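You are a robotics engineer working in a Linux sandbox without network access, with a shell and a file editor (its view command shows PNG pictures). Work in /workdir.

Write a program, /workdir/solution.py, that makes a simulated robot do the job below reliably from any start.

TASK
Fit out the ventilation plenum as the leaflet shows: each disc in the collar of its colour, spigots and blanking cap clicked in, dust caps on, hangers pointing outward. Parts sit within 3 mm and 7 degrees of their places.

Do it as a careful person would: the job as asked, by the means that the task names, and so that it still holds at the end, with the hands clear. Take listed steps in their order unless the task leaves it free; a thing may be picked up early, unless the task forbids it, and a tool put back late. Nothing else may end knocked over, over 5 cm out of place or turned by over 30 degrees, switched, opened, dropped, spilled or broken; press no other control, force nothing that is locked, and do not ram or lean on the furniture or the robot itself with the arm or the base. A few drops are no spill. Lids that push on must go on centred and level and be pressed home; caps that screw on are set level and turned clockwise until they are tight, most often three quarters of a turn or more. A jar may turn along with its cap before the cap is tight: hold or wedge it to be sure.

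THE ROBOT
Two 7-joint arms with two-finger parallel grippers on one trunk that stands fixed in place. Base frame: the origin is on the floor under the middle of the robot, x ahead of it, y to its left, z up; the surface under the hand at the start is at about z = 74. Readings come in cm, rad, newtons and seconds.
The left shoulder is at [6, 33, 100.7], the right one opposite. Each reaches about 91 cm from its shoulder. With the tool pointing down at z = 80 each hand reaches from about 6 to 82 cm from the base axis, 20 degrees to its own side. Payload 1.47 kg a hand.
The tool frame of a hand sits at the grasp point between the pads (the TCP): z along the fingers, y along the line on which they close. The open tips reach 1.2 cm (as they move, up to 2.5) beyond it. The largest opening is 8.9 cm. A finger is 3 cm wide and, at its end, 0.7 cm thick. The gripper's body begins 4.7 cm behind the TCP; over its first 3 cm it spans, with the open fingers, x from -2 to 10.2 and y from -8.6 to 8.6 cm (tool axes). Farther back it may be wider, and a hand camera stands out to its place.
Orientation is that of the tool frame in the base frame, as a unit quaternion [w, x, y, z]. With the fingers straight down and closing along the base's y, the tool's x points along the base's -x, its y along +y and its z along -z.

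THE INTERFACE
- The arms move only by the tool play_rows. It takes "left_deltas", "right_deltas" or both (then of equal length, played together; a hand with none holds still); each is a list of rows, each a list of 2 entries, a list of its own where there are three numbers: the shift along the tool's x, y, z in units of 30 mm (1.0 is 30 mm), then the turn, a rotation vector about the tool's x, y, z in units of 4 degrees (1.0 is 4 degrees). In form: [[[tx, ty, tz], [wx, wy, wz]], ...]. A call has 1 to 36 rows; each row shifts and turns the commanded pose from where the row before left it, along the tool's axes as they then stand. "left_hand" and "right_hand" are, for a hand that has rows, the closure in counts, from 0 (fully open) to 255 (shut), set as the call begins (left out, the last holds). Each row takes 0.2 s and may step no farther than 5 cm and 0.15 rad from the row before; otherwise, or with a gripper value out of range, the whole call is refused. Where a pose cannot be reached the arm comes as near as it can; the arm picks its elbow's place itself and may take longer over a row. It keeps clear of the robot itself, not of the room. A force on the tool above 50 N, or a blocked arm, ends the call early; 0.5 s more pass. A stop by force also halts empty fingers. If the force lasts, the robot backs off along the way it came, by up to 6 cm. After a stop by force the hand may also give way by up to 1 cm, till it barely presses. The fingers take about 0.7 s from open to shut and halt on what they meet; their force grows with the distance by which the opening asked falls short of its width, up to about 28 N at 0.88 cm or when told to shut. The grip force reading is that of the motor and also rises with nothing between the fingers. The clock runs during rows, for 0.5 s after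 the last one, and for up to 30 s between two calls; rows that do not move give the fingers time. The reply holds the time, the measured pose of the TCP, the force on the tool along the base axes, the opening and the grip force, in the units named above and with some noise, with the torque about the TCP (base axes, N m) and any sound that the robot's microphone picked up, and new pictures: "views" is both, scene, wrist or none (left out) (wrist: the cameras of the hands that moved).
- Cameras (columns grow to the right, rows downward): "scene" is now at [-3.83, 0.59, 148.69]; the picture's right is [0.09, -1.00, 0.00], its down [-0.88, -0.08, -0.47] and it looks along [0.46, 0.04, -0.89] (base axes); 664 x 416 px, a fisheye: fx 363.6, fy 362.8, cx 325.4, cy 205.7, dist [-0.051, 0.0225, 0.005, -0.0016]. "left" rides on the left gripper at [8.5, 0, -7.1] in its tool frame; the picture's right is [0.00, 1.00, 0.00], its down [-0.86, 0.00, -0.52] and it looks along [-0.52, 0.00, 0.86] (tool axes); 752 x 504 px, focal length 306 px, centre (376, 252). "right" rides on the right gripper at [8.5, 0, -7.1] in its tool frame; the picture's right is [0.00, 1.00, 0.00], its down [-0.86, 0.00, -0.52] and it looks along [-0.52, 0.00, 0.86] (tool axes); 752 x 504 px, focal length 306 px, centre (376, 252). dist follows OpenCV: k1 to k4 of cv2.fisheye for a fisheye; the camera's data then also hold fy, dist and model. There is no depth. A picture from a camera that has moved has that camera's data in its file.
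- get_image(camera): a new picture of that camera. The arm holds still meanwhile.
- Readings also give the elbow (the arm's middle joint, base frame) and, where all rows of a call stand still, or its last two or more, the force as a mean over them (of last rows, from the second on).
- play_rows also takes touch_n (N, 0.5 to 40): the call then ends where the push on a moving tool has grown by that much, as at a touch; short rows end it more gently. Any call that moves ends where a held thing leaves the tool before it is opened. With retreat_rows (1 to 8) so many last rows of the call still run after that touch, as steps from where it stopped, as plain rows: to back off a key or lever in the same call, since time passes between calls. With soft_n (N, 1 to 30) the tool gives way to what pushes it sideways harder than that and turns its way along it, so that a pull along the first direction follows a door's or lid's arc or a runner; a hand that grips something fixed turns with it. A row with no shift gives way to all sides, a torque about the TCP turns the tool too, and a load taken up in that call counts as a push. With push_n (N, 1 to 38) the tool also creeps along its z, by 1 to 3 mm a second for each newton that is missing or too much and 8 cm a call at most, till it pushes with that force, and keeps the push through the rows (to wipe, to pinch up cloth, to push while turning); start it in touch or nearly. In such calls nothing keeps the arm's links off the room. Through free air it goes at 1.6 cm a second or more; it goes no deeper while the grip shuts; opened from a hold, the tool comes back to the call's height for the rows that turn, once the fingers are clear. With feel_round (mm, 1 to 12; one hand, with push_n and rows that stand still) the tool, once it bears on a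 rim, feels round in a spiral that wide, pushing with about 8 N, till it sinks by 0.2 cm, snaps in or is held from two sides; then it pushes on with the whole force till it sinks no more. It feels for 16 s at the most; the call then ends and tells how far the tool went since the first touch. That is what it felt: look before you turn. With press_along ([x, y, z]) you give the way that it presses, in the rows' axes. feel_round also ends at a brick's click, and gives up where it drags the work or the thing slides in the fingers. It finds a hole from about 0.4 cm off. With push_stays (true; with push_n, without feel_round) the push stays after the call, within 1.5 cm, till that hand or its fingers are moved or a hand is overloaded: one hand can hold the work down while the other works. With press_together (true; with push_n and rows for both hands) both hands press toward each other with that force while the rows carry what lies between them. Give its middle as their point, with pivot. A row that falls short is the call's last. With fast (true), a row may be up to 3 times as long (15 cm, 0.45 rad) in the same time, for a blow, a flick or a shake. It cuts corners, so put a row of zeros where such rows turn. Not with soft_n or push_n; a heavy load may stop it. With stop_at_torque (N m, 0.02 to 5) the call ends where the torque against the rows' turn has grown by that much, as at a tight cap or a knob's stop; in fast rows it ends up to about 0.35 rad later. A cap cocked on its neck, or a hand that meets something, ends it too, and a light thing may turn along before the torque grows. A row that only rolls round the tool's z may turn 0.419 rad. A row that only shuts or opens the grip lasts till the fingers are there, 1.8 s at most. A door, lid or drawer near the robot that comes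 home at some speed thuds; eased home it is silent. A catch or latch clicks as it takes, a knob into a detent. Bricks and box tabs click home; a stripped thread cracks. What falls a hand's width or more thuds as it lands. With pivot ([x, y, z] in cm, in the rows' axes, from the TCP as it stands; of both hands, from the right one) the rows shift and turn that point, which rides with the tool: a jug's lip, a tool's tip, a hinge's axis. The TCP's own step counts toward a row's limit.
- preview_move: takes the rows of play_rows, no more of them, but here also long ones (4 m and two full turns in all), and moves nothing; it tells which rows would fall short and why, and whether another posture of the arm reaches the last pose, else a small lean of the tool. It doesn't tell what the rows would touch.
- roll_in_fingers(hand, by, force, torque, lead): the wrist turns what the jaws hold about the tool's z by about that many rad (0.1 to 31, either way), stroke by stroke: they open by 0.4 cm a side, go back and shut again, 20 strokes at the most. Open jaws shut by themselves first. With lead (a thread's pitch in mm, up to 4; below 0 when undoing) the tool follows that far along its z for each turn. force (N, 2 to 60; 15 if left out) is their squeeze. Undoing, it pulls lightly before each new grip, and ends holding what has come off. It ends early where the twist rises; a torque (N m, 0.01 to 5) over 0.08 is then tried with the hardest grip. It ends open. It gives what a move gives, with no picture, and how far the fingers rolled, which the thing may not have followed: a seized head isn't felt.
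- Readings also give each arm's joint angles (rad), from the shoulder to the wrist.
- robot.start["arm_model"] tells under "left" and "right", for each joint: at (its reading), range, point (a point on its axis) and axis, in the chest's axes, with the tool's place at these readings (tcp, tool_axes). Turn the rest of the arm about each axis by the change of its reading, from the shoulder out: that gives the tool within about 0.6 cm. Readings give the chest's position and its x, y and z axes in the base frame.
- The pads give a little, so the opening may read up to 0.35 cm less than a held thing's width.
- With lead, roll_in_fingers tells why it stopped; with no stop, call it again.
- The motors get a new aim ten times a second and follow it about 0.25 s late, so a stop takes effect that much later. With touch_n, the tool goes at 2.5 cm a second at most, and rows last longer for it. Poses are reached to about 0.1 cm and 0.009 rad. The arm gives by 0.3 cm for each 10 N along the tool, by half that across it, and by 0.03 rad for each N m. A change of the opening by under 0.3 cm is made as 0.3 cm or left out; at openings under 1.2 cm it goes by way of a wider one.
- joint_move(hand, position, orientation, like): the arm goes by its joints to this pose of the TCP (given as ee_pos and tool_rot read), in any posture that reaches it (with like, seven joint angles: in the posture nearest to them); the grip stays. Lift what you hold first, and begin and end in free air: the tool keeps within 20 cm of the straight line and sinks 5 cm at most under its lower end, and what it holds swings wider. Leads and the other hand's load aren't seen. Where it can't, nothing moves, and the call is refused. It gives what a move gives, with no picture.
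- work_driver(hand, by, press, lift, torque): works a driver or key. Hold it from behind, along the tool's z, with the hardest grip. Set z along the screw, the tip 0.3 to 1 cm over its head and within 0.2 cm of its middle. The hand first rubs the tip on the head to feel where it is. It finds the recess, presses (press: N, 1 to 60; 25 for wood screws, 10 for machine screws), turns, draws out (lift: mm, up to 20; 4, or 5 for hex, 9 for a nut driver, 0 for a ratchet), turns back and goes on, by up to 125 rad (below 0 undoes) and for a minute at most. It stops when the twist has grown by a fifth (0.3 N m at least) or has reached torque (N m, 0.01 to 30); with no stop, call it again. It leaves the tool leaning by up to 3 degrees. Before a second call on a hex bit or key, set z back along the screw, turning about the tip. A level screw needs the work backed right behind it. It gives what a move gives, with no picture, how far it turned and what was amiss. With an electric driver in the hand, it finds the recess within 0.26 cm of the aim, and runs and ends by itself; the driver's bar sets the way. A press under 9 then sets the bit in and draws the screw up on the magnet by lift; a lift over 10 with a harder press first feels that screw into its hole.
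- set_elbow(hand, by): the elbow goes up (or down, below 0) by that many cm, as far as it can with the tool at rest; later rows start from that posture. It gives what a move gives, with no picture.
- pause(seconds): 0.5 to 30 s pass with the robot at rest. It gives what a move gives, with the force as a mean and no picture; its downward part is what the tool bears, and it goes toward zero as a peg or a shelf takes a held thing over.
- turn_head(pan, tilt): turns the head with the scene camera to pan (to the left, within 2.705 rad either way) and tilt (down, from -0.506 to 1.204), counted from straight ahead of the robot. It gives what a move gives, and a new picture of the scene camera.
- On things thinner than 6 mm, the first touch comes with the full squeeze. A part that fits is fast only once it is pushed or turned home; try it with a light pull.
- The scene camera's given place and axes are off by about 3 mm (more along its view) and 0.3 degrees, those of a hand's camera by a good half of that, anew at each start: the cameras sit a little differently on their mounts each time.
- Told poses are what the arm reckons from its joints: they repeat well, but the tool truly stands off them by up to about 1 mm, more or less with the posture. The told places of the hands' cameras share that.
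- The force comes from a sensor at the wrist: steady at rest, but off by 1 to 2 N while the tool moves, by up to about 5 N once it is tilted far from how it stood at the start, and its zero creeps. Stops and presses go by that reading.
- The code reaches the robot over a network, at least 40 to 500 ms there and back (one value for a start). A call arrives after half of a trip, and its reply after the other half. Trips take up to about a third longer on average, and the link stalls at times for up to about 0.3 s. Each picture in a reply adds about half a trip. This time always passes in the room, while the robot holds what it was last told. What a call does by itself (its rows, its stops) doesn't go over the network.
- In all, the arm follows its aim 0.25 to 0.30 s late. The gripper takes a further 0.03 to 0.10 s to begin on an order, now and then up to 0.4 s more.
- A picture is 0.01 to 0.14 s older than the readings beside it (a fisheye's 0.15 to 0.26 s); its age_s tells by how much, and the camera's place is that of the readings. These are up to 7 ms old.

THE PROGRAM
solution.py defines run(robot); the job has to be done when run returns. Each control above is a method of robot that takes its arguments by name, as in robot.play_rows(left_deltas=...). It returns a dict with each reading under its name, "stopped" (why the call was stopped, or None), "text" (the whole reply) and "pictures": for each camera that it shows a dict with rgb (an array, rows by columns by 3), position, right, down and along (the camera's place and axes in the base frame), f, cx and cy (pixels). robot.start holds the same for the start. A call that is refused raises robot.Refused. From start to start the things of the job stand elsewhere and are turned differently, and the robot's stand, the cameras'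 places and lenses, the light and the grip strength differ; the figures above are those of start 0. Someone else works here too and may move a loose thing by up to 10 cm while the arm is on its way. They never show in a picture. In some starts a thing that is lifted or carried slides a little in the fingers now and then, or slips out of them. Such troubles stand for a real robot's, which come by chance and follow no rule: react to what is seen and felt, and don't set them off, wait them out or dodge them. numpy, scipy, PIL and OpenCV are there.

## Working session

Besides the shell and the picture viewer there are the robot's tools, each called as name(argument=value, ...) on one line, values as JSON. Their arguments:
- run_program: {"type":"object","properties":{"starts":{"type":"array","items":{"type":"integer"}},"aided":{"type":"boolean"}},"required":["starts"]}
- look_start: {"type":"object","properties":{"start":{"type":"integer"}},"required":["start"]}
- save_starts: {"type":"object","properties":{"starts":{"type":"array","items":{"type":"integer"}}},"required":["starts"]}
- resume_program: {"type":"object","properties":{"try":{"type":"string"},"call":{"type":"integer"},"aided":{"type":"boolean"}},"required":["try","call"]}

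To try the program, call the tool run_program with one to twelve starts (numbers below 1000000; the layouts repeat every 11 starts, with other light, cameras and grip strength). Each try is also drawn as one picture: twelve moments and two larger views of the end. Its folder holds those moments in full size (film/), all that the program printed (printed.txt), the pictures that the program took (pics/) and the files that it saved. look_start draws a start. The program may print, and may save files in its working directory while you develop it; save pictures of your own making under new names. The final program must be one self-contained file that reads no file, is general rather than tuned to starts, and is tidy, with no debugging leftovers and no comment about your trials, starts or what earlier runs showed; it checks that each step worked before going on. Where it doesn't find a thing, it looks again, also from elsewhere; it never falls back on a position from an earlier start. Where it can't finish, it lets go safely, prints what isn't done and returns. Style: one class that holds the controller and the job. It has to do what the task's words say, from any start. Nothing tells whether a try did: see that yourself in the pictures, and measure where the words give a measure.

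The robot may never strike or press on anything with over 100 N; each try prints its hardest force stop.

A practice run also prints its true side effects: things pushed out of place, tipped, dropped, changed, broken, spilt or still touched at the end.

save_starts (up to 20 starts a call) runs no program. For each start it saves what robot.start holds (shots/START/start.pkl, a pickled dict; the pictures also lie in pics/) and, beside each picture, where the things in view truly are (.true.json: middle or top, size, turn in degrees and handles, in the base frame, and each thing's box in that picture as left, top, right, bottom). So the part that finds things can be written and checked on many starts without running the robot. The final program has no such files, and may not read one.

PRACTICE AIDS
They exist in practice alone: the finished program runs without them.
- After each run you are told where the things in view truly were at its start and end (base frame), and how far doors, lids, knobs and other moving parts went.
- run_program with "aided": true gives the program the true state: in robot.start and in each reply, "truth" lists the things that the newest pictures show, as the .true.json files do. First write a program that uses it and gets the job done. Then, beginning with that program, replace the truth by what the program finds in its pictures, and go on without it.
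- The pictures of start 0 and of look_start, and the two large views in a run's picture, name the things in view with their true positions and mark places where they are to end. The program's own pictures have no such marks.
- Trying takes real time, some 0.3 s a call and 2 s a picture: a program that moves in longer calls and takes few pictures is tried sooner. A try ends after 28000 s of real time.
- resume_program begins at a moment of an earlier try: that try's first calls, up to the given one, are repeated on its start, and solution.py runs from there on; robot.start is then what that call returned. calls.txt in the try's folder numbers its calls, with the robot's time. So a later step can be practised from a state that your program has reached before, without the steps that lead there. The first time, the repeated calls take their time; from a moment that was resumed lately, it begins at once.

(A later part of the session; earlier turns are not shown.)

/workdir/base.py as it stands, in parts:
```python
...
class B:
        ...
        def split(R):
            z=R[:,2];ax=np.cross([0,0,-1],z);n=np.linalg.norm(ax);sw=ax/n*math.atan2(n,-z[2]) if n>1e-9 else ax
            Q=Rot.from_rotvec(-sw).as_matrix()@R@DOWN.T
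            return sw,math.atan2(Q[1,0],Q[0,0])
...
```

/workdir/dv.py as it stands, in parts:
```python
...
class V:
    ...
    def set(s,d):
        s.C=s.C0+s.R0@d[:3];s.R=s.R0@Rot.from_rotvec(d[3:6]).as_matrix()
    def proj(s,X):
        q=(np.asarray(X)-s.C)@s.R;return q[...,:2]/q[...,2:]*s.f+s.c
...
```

View /workdir/v/a.png

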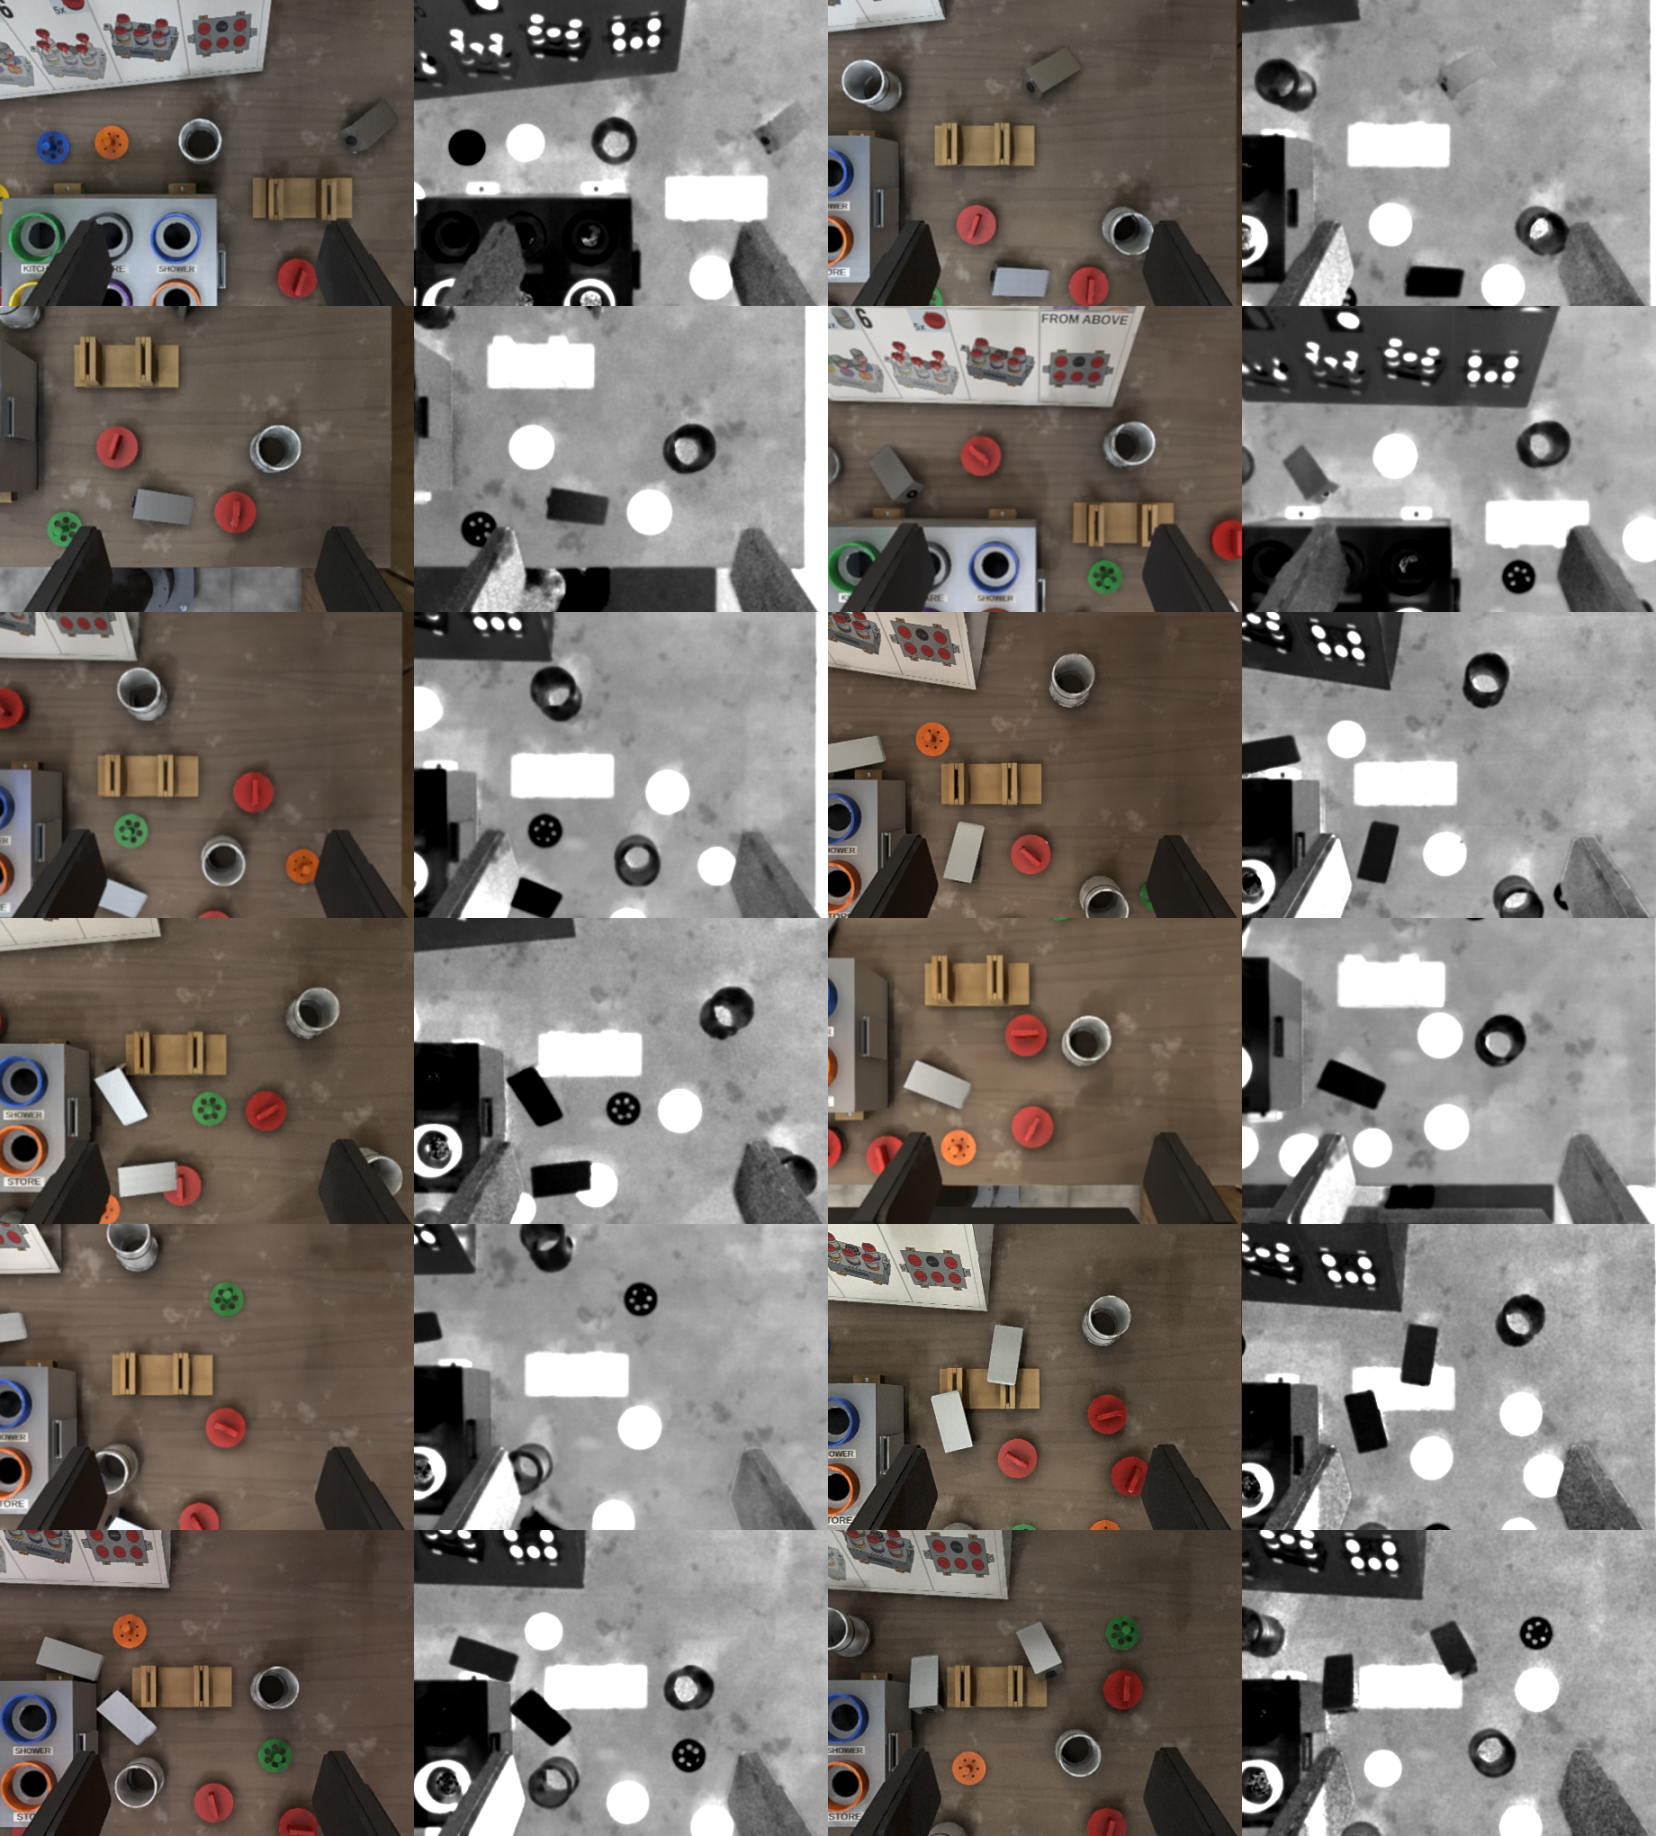

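```bash
cd /workdir; mkdir -p src; cat > src/00_head.py <<'E'
"""Fit out the ventilation plenum in the leaflet's order: hangers, discs, blanking cap, spigots, dust caps.

Parts are found by colour and measured by fitting their outlines to the hand cameras' pictures.
Grasps are planned against a height map of the bench and the arms' kinematics.
Lengths are in cm, forces in N and angles in rad, unless a name or comment says degrees.
"""
import itertools
import math
from functools import lru_cache
from types import SimpleNamespace as Record

import cv2
import numpy as np
from scipy.spatial.transform import Rotation

cv2.setNumThreads(1)


# ---------------------------------------------------------------- poses (4 x 4 matrices)

UP = np.array([0.0, 0.0, 1.0])


def pose(position=(0, 0, 0), turn=(0, 0, 0)):
    """Pose from a position and either a rotation vector or a rotation matrix."""
    turn = np.asarray(turn, float)
    T = np.eye(4)
    T[:3, :3] = turn if turn.ndim == 2 else cv2.Rodrigues(turn)[0]
    T[:3, 3] = position
    return T


def spin(axis, degrees):
    return pose(turn=np.eye(3)["xyz".index(axis)] * math.radians(degrees))


def inverse(T):
    return pose(-T[:3, 3] @ T[:3, :3], T[:3, :3].T)


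def apply(T, points):
    return np.asarray(points, float) @ T[:3, :3].T + T[:3, 3]


def lifted(T, height):
    return pose(UP * height) @ T


def turn_of(T):
    return cv2.Rodrigues(np.ascontiguousarray(T[:3, :3]))[0].ravel()


def heading(T):
    return math.degrees(math.atan2(T[1, 0], T[0, 0]))


def angle_between(a, b):
    """Degrees between two unit vectors."""
    return math.degrees(math.acos(np.clip(a @ b, -1, 1)))


def gap(A, B):
    """Level distance between the origins of two poses."""
    return float(np.linalg.norm(A[:2, 3] - B[:2, 3]))


def nudged(T, step, centre):
    """The pose shifted by step[:3] and turned by step[3:] about a centre, all in base axes."""
    return pose(centre + step[:3], step[3:]) @ pose(-centre) @ T


def unit(vectors):
    return vectors / np.maximum(np.linalg.norm(vectors, axis=-1, keepdims=True), 1e-9)


def grid(*axes):
    return np.stack(np.meshgrid(*axes, indexing="ij"), -1).reshape(-1, len(axes))
E
cat > t2.py <<'E'
from dv import *
import glob
from scipy.optimize import least_squares
from scipy.ndimage import map_coordinates
def circ(c,r,z,n=60):
    a=np.arange(n)*2*np.pi/n
    return np.c_[c[0]+r*np.cos(a),c[1]+r*np.sin(a),np.full(n,z)],np.c_[-np.sin(a),np.cos(a),0*a]
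def line(a,b,n=30):
    a=np.array(a,float);b=np.array(b,float);t=np.linspace(.05,.95,n)[:,None]
    return a+t*(b-a),np.tile((b-a)/np.linalg.norm(b-a),(n,1))
names='x y yaw top ch px py off ro ri rh L W'.split()
p0=np.array([43.4,14.1,0,81,1.5,8.4,8.5,0.9,3.0,2.65,1.75,13.4,9.2])
def model(p,eye):
    x,y,yaw,top,ch,px,py,off,ro,ri,rh,L,W=p
    E=[]
    for i in(-.5,.5):
        for j in(-1,0,1):
            c=(off+i*px,j*py)
            for k,(r,z) in enumerate([(ro,top+ch),(ro,top),(ri,top+ch),(rh,top)]): E.append(circ(c,r,z)+(k,c))
    for a,b in(((W,-L),(W,L)),((-W,-L),(-W,L)),((W,L),(-W,L)),((W,-L),(-W,-L))): E.append(line(a+(top,),b+(top,),80)+(5,None))
    R=Rot.from_euler('z',yaw).as_matrix();o=np.array([x,y,0])
    P=np.vstack([e[0] for e in E]);T=np.vstack([e[1] for e in E]);K=np.concatenate([[e[2]]*len(e[0]) for e in E])
    ok=None
    if eye is not None:
        e_=(eye-o)@R;ok=[]
        for e in E:
            if e[2]==5: ok.append(np.ones(len(e[0]),bool));continue
            n=e[0][:,:2]-e[3];n/=np.linalg.norm(n,axis=1)[:,None];d=e_-e[0];f=(n*d[:,:2]).sum(1)/d[:,2]
            if e[2]==0: ok.append(f<-.08)
            if e[2]==1: ok.append(f>.15)
            if e[2]==2: ok.append(f>.08)
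            if e[2]==3:
                q=e[0][:,:2]+d[:,:2]/d[:,2:]*ch;ok.append((np.linalg.norm(q-e[3],axis=1)<ri-.2)&(f>0))
        ok=np.concatenate(ok)
    return P@R.T+o,T@R.T,K,ok
vs=[V(f) for f in sorted(glob.glob('runs/004_start0/L_*.pkl')+glob.glob('runs/004_start0/sleeveL*.pkl'))]
x=np.r_[p0,np.zeros(6),0,0]
for it,rng in enumerate([6,5,4,3,2,2,2]):
    obs=[]
    for v in vs:
        v.set(x[13:19]);f0=v.p['f'];v.f=f0*(1+x[19])
        P,T,K,ok=model(x[:13],v.C);u=v.proj(P);t=v.proj(P+.01*T)-u;t/=np.linalg.norm(t,axis=1)[:,None];n=t[:,::-1]*[1,-1]
        ok&=(u[:,0]>8)&(u[:,0]<744)&(u[:,1]>8)&(u[:,1]<290)
        s=np.arange(-rng-.5,rng+.6,.25);im=cv2.GaussianBlur(v.rgb.astype(np.float32),(0,0),.6)
        q=u[:,None]+n[:,None]*s[:,None];pr=np.stack([map_coordinates(im[...,c],[q[...,1],q[...,0]],order=1) for c in range(3)],-1)
        g=np.linalg.norm(pr[:,4:]-pr[:,:-4],axis=-1);k=g.argmax(1);ok&=(g.max(1)>12)&(k>0)&(k<g.shape[1]-1)
        obs.append((ok,u+n*s[2:-2][k][:,None],n))
    def res(x):
        P=model(x[:13],None)[0];r=[]
        for v,(ok,w,n) in zip(vs,obs):
            v.set(x[13:19]);v.f=v.p['f']*(1+x[19]);r.append(((v.proj(P)-w)*n).sum(1)[ok])
        return np.r_[np.concatenate(r),x[13:16]/.15,x[16:19]/.003,x[19]*1e4,x[20]]
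    o=least_squares(res,x,loss='soft_l1',f_scale=.4);x=o.x
    print(len(o.fun),np.median(abs(o.fun)).round(3),{k:round(a,3) for k,a in zip(names,x.tolist())},x[13:].round(4))
print([round(float(np.median(abs(r))),2) for r in np.split(o.fun[:-8],np.cumsum([ob[0].sum() for ob in obs])[:-1])])
np.save('cal0L.npy',x)
E
python3 t2.py
```

```text
3961 1.738 {'x': 43.364, 'y': 14.165, 'yaw': -0.004, 'top': 81.422, 'ch': 1.05, 'px': 8.397, 'py': 8.534, 'off': 0.886, 'ro': 2.972, 'ri': 2.686, 'rh': 1.751, 'L': 13.347, 'W': 9.064} [-0.0777  0.1634 -0.2079  0.004   0.0045  0.0065  0.      0.    ]
3918 1.456 {'x': 43.421, 'y': 14.175, 'yaw': -0.004, 'top': 81.455, 'ch': 0.997, 'px': 8.424, 'py': 8.552, 'off': 0.821, 'ro': 2.956, 'ri': 2.743, 'rh': 1.741, 'L': 13.363, 'W': 9.144} [ 0.0425  0.1342 -0.2834  0.0027  0.001   0.0062  0.      0.    ]
3701 1.135 {'x': 43.449, 'y': 14.175, 'yaw': -0.004, 'top': 81.464, 'ch': 1.033, 'px': 8.44, 'py': 8.55, 'off': 0.773, 'ro': 2.941, 'ri': 2.8, 'rh': 1.739, 'L': 13.369, 'W': 9.185} [ 0.1306  0.1368 -0.3014  0.0029 -0.0017  0.0053  0.      0.    ]
3372 0.851 {'x': 43.459, 'y': 14.174, 'yaw': -0.005, 'top': 81.468, 'ch': 1.023, 'px': 8.463, 'py': 8.552, 'off': 0.751, 'ro': 2.948, 'ri': 2.822, 'rh': 1.752, 'L': 13.375, 'W': 9.21} [ 0.1696  0.1262 -0.32    0.0025 -0.0028  0.0051  0.      0.    ]
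2912 0.564 {'x': 43.46, 'y': 14.176, 'yaw': -0.005, 'top': 81.465, 'ch': 1.0, 'px': 8.475, 'py': 8.558, 'off': 0.752, 'ro': 2.96, 'ri': 2.836, 'rh': 1.755, 'L': 13.381, 'W': 9.238} [ 0.1871  0.1098 -0.3295  0.002  -0.0034  0.0052  0.      0.    ]
2914 0.583 {'x': 43.462, 'y': 14.177, 'yaw': -0.006, 'top': 81.463, 'ch': 0.988, 'px': 8.476, 'py': 8.563, 'off': 0.748, 'ro': 2.97, 'ri': 2.848, 'rh': 1.757, 'L': 13.388, 'W': 9.256} [ 0.1948  0.0968 -0.3406  0.0016 -0.0036  0.0053  0.      0.    ]
2921 0.578 {'x': 43.462, 'y': 14.177, 'yaw': -0.006, 'top': 81.462, 'ch': 0.969, 'px': 8.485, 'py': 8.573, 'off': 0.742, 'ro': 2.98, 'ri': 2.858, 'rh': 1.764, 'L': 13.396, 'W': 9.268} [ 0.2032  0.0829 -0.3585  0.0011 -0.004   0.0056  0.      0.    ]
[0.28, 0.51, 0.55, 0.71, 0.49, 0.52, 0.9, 0.89, 0.72, 0.86, 0.26, 0.26]
```

```bash
cd /workdir; cat >> t2.py <<'E'
ims=[]
for v in [vs[1],vs[6],vs[7],vs[11]]:
    v.set(x[13:19]);P,T,K,ok=model(x[:13],v.C);u=v.proj(P)
    S=3;im=cv2.resize(v.rgb,None,fx=S,fy=S,interpolation=cv2.INTER_CUBIC)
    for a,k in zip(u[ok],K[ok]): cv2.circle(im,tuple(np.int32((a+.5)*S-.5+.5).tolist()),1,[(255,255,255),(0,255,255),(255,0,255),(255,0,0),0,(255,255,0)][k],-1)
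    c=np.int32(v.proj([43.4,14.1,81.5])*S);ims.append(im[max(c[1]-330,0):max(c[1]-330,0)+640,c[0]-480:c[0]+480])
cv2.imwrite('v/a.png',np.vstack([np.hstack(ims[:2]),np.hstack(ims[2:])])[:,:,::-1])
print([v.p['age_s'] for v in vs])
E
python3 t2.py | tail -1
```

```text
[0.28, 0.51, 0.55, 0.71, 0.49, 0.52, 0.9, 0.89, 0.72, 0.86, 0.26, 0.26]Traceback (most recent call last):
  File "/workdir/t2.py", line 63, in <module>
    cv2.imwrite('v/a.png',np.vstack([np.hstack(ims[:2]),np.hstack(ims[2:])])[:,:,::-1])
                                                        ~~~~~~~~~^^^^^^^^^
    return _nx.concatenate(arrs, 1, dtype=dtype, casting=casting)
           ~~~~~~~~~~~~~~~^^^^^^^^^^^^^^^^^^^^^^^^^^^^^^^^^^^^^^^
ValueError: all the input array dimensions except for the concatenation axis must match exactly, but along dimension 0, the array at index 0 has size 640 and the array at index 1 has size 343
```

View /workdir/v/a.png

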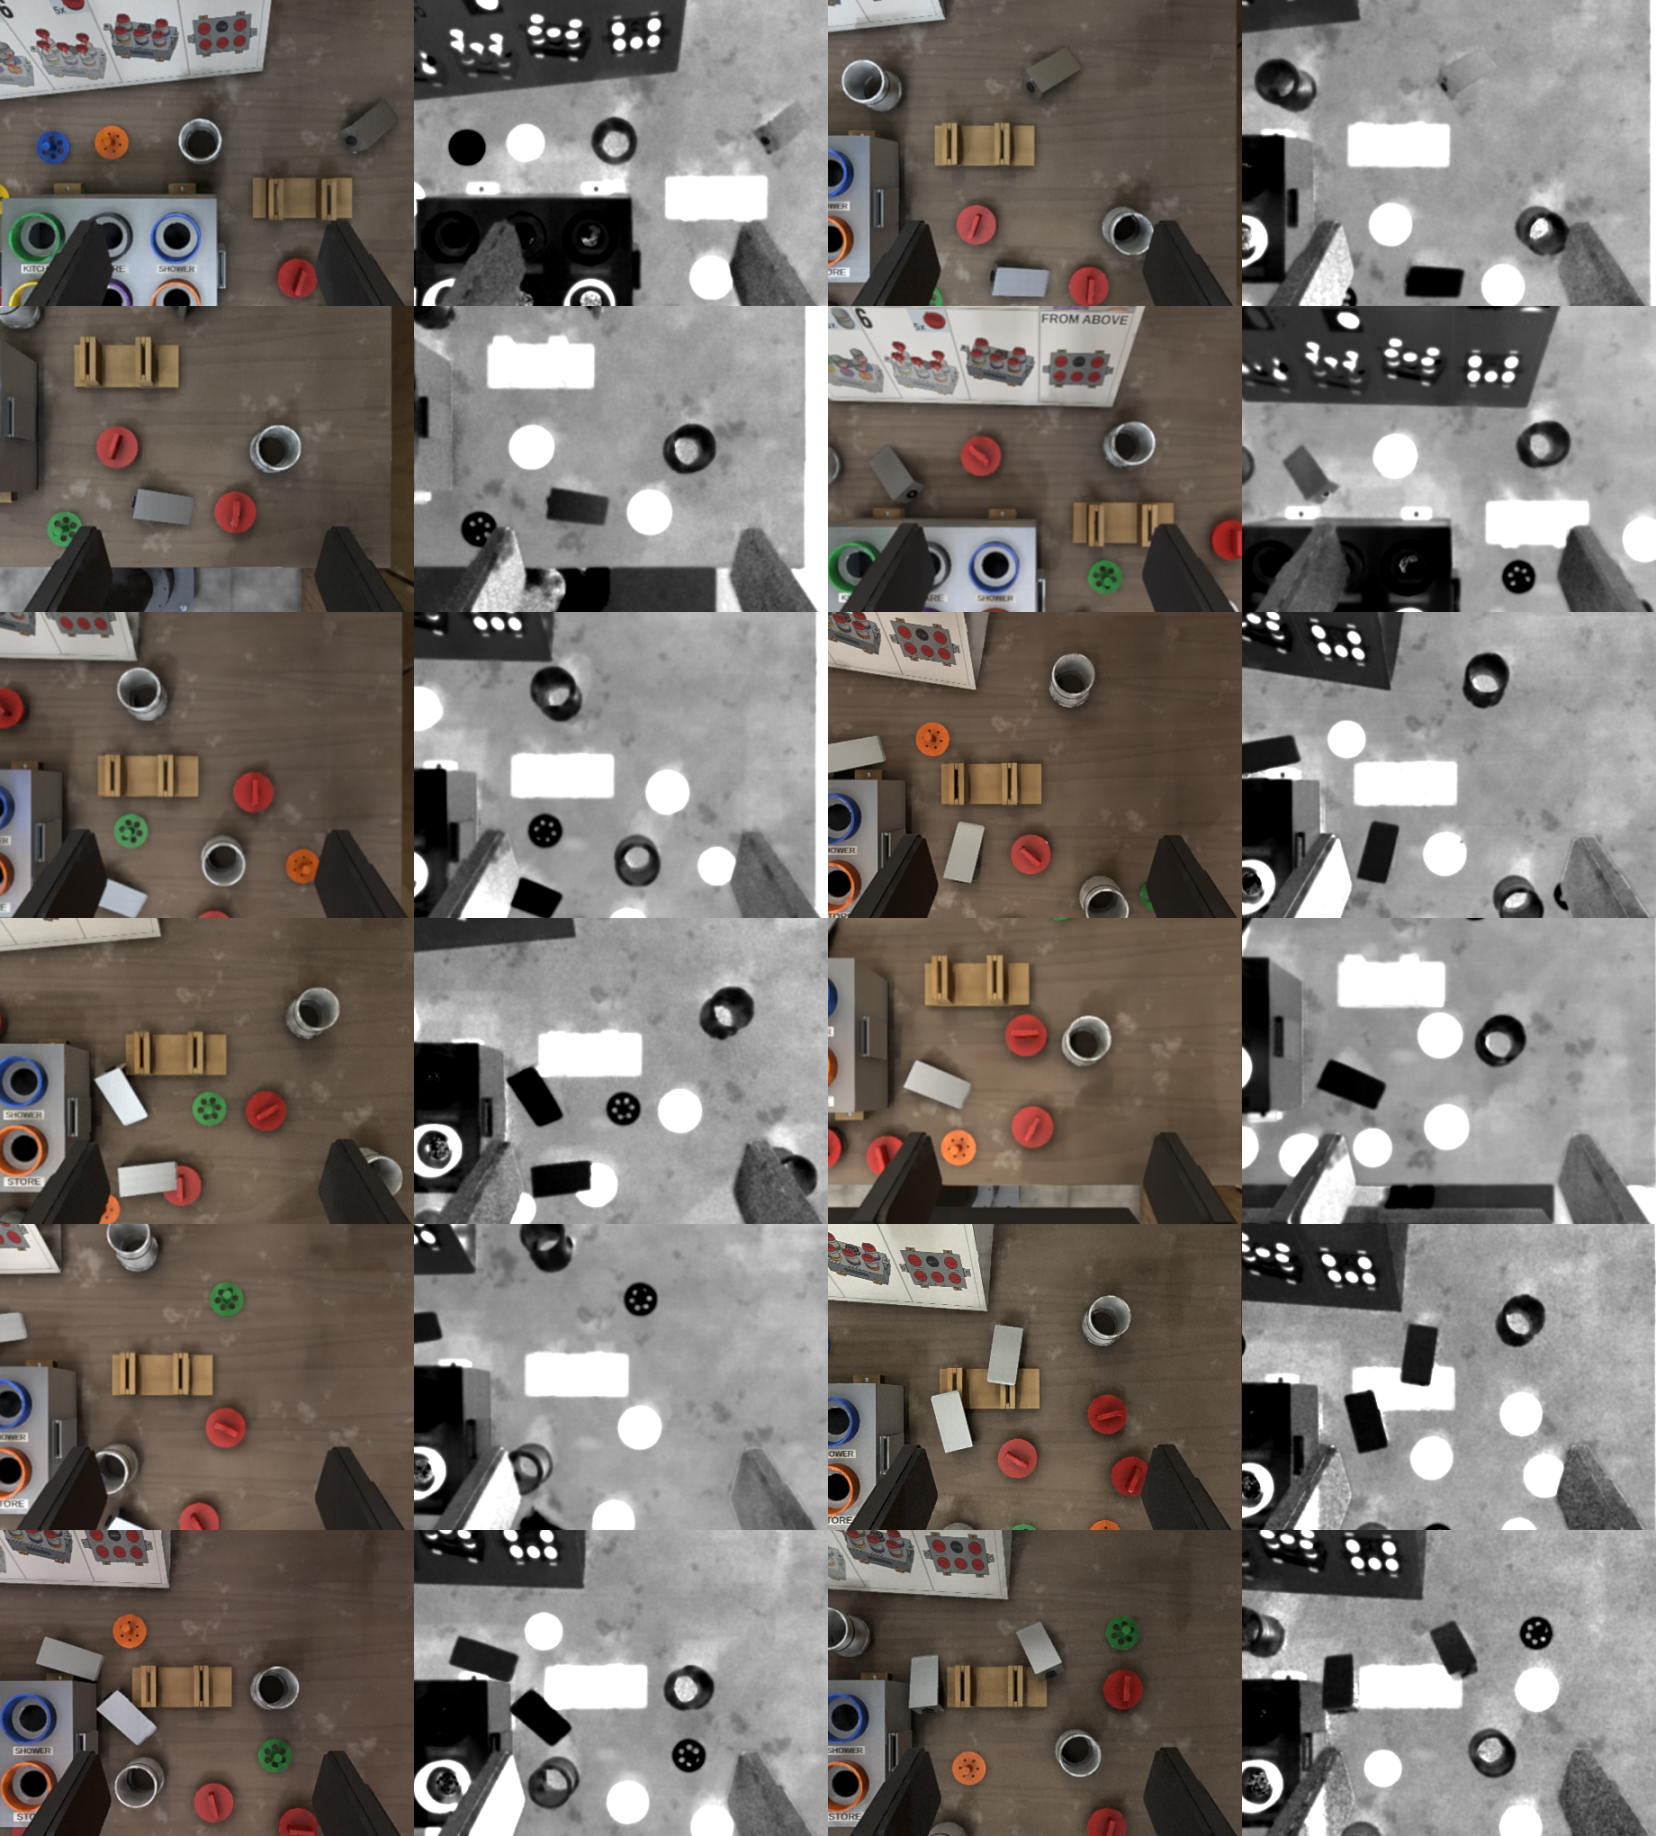

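```bash
cd /workdir; cat >> dv.py <<'E'
def crop(rgb,c,w,h,S,pts=(),cols=None):
    M=np.array([[S,0,w/2-c[0]*S],[0,S,h/2-c[1]*S]]);im=cv2.warpAffine(rgb,M,(w,h),flags=cv2.INTER_CUBIC)
    for i,a in enumerate(pts):
        q=np.int32(np.round(M@[a[0],a[1],1]))
        if 0<=q[0]<w-1 and 0<=q[1]<h-1: im[q[1]:q[1]+2,q[0]:q[0]+2]=(0,255,255) if cols is None else cols[i]
    return im
def sheet(f,ims,cols):
    ims=list(ims)+[ims[0]*0]*(-len(ims)%cols)
    cv2.imwrite(f,np.vstack([np.hstack(ims[i:i+cols]) for i in range(0,len(ims),cols)])[:,:,::-1])
E
python3 - <<'E'
s=open('/workdir/t2.py').read();s=s[:s.index('ims=[]')]
s+='''ims=[]
for v in [vs[6],vs[7]]:
    v.set(x[13:19]);P,T,K,ok=model(x[:13],v.C);u=v.proj(P)
    ims.append(crop(v.rgb,v.proj([43.4,14.1,81.5]),1300,640,3,u[ok],[[(255,255,255),(0,255,255),(255,0,255),(255,0,0),0,(255,255,0)][k] for k in K[ok]]))
sheet('v/c.png',ims,1)
'''
open('/workdir/t2.py','w').write(s)
E
python3 t2.py | tail -1
```

```text
[0.28, 0.51, 0.55, 0.71, 0.49, 0.52, 0.9, 0.89, 0.72, 0.86, 0.26, 0.26]
```

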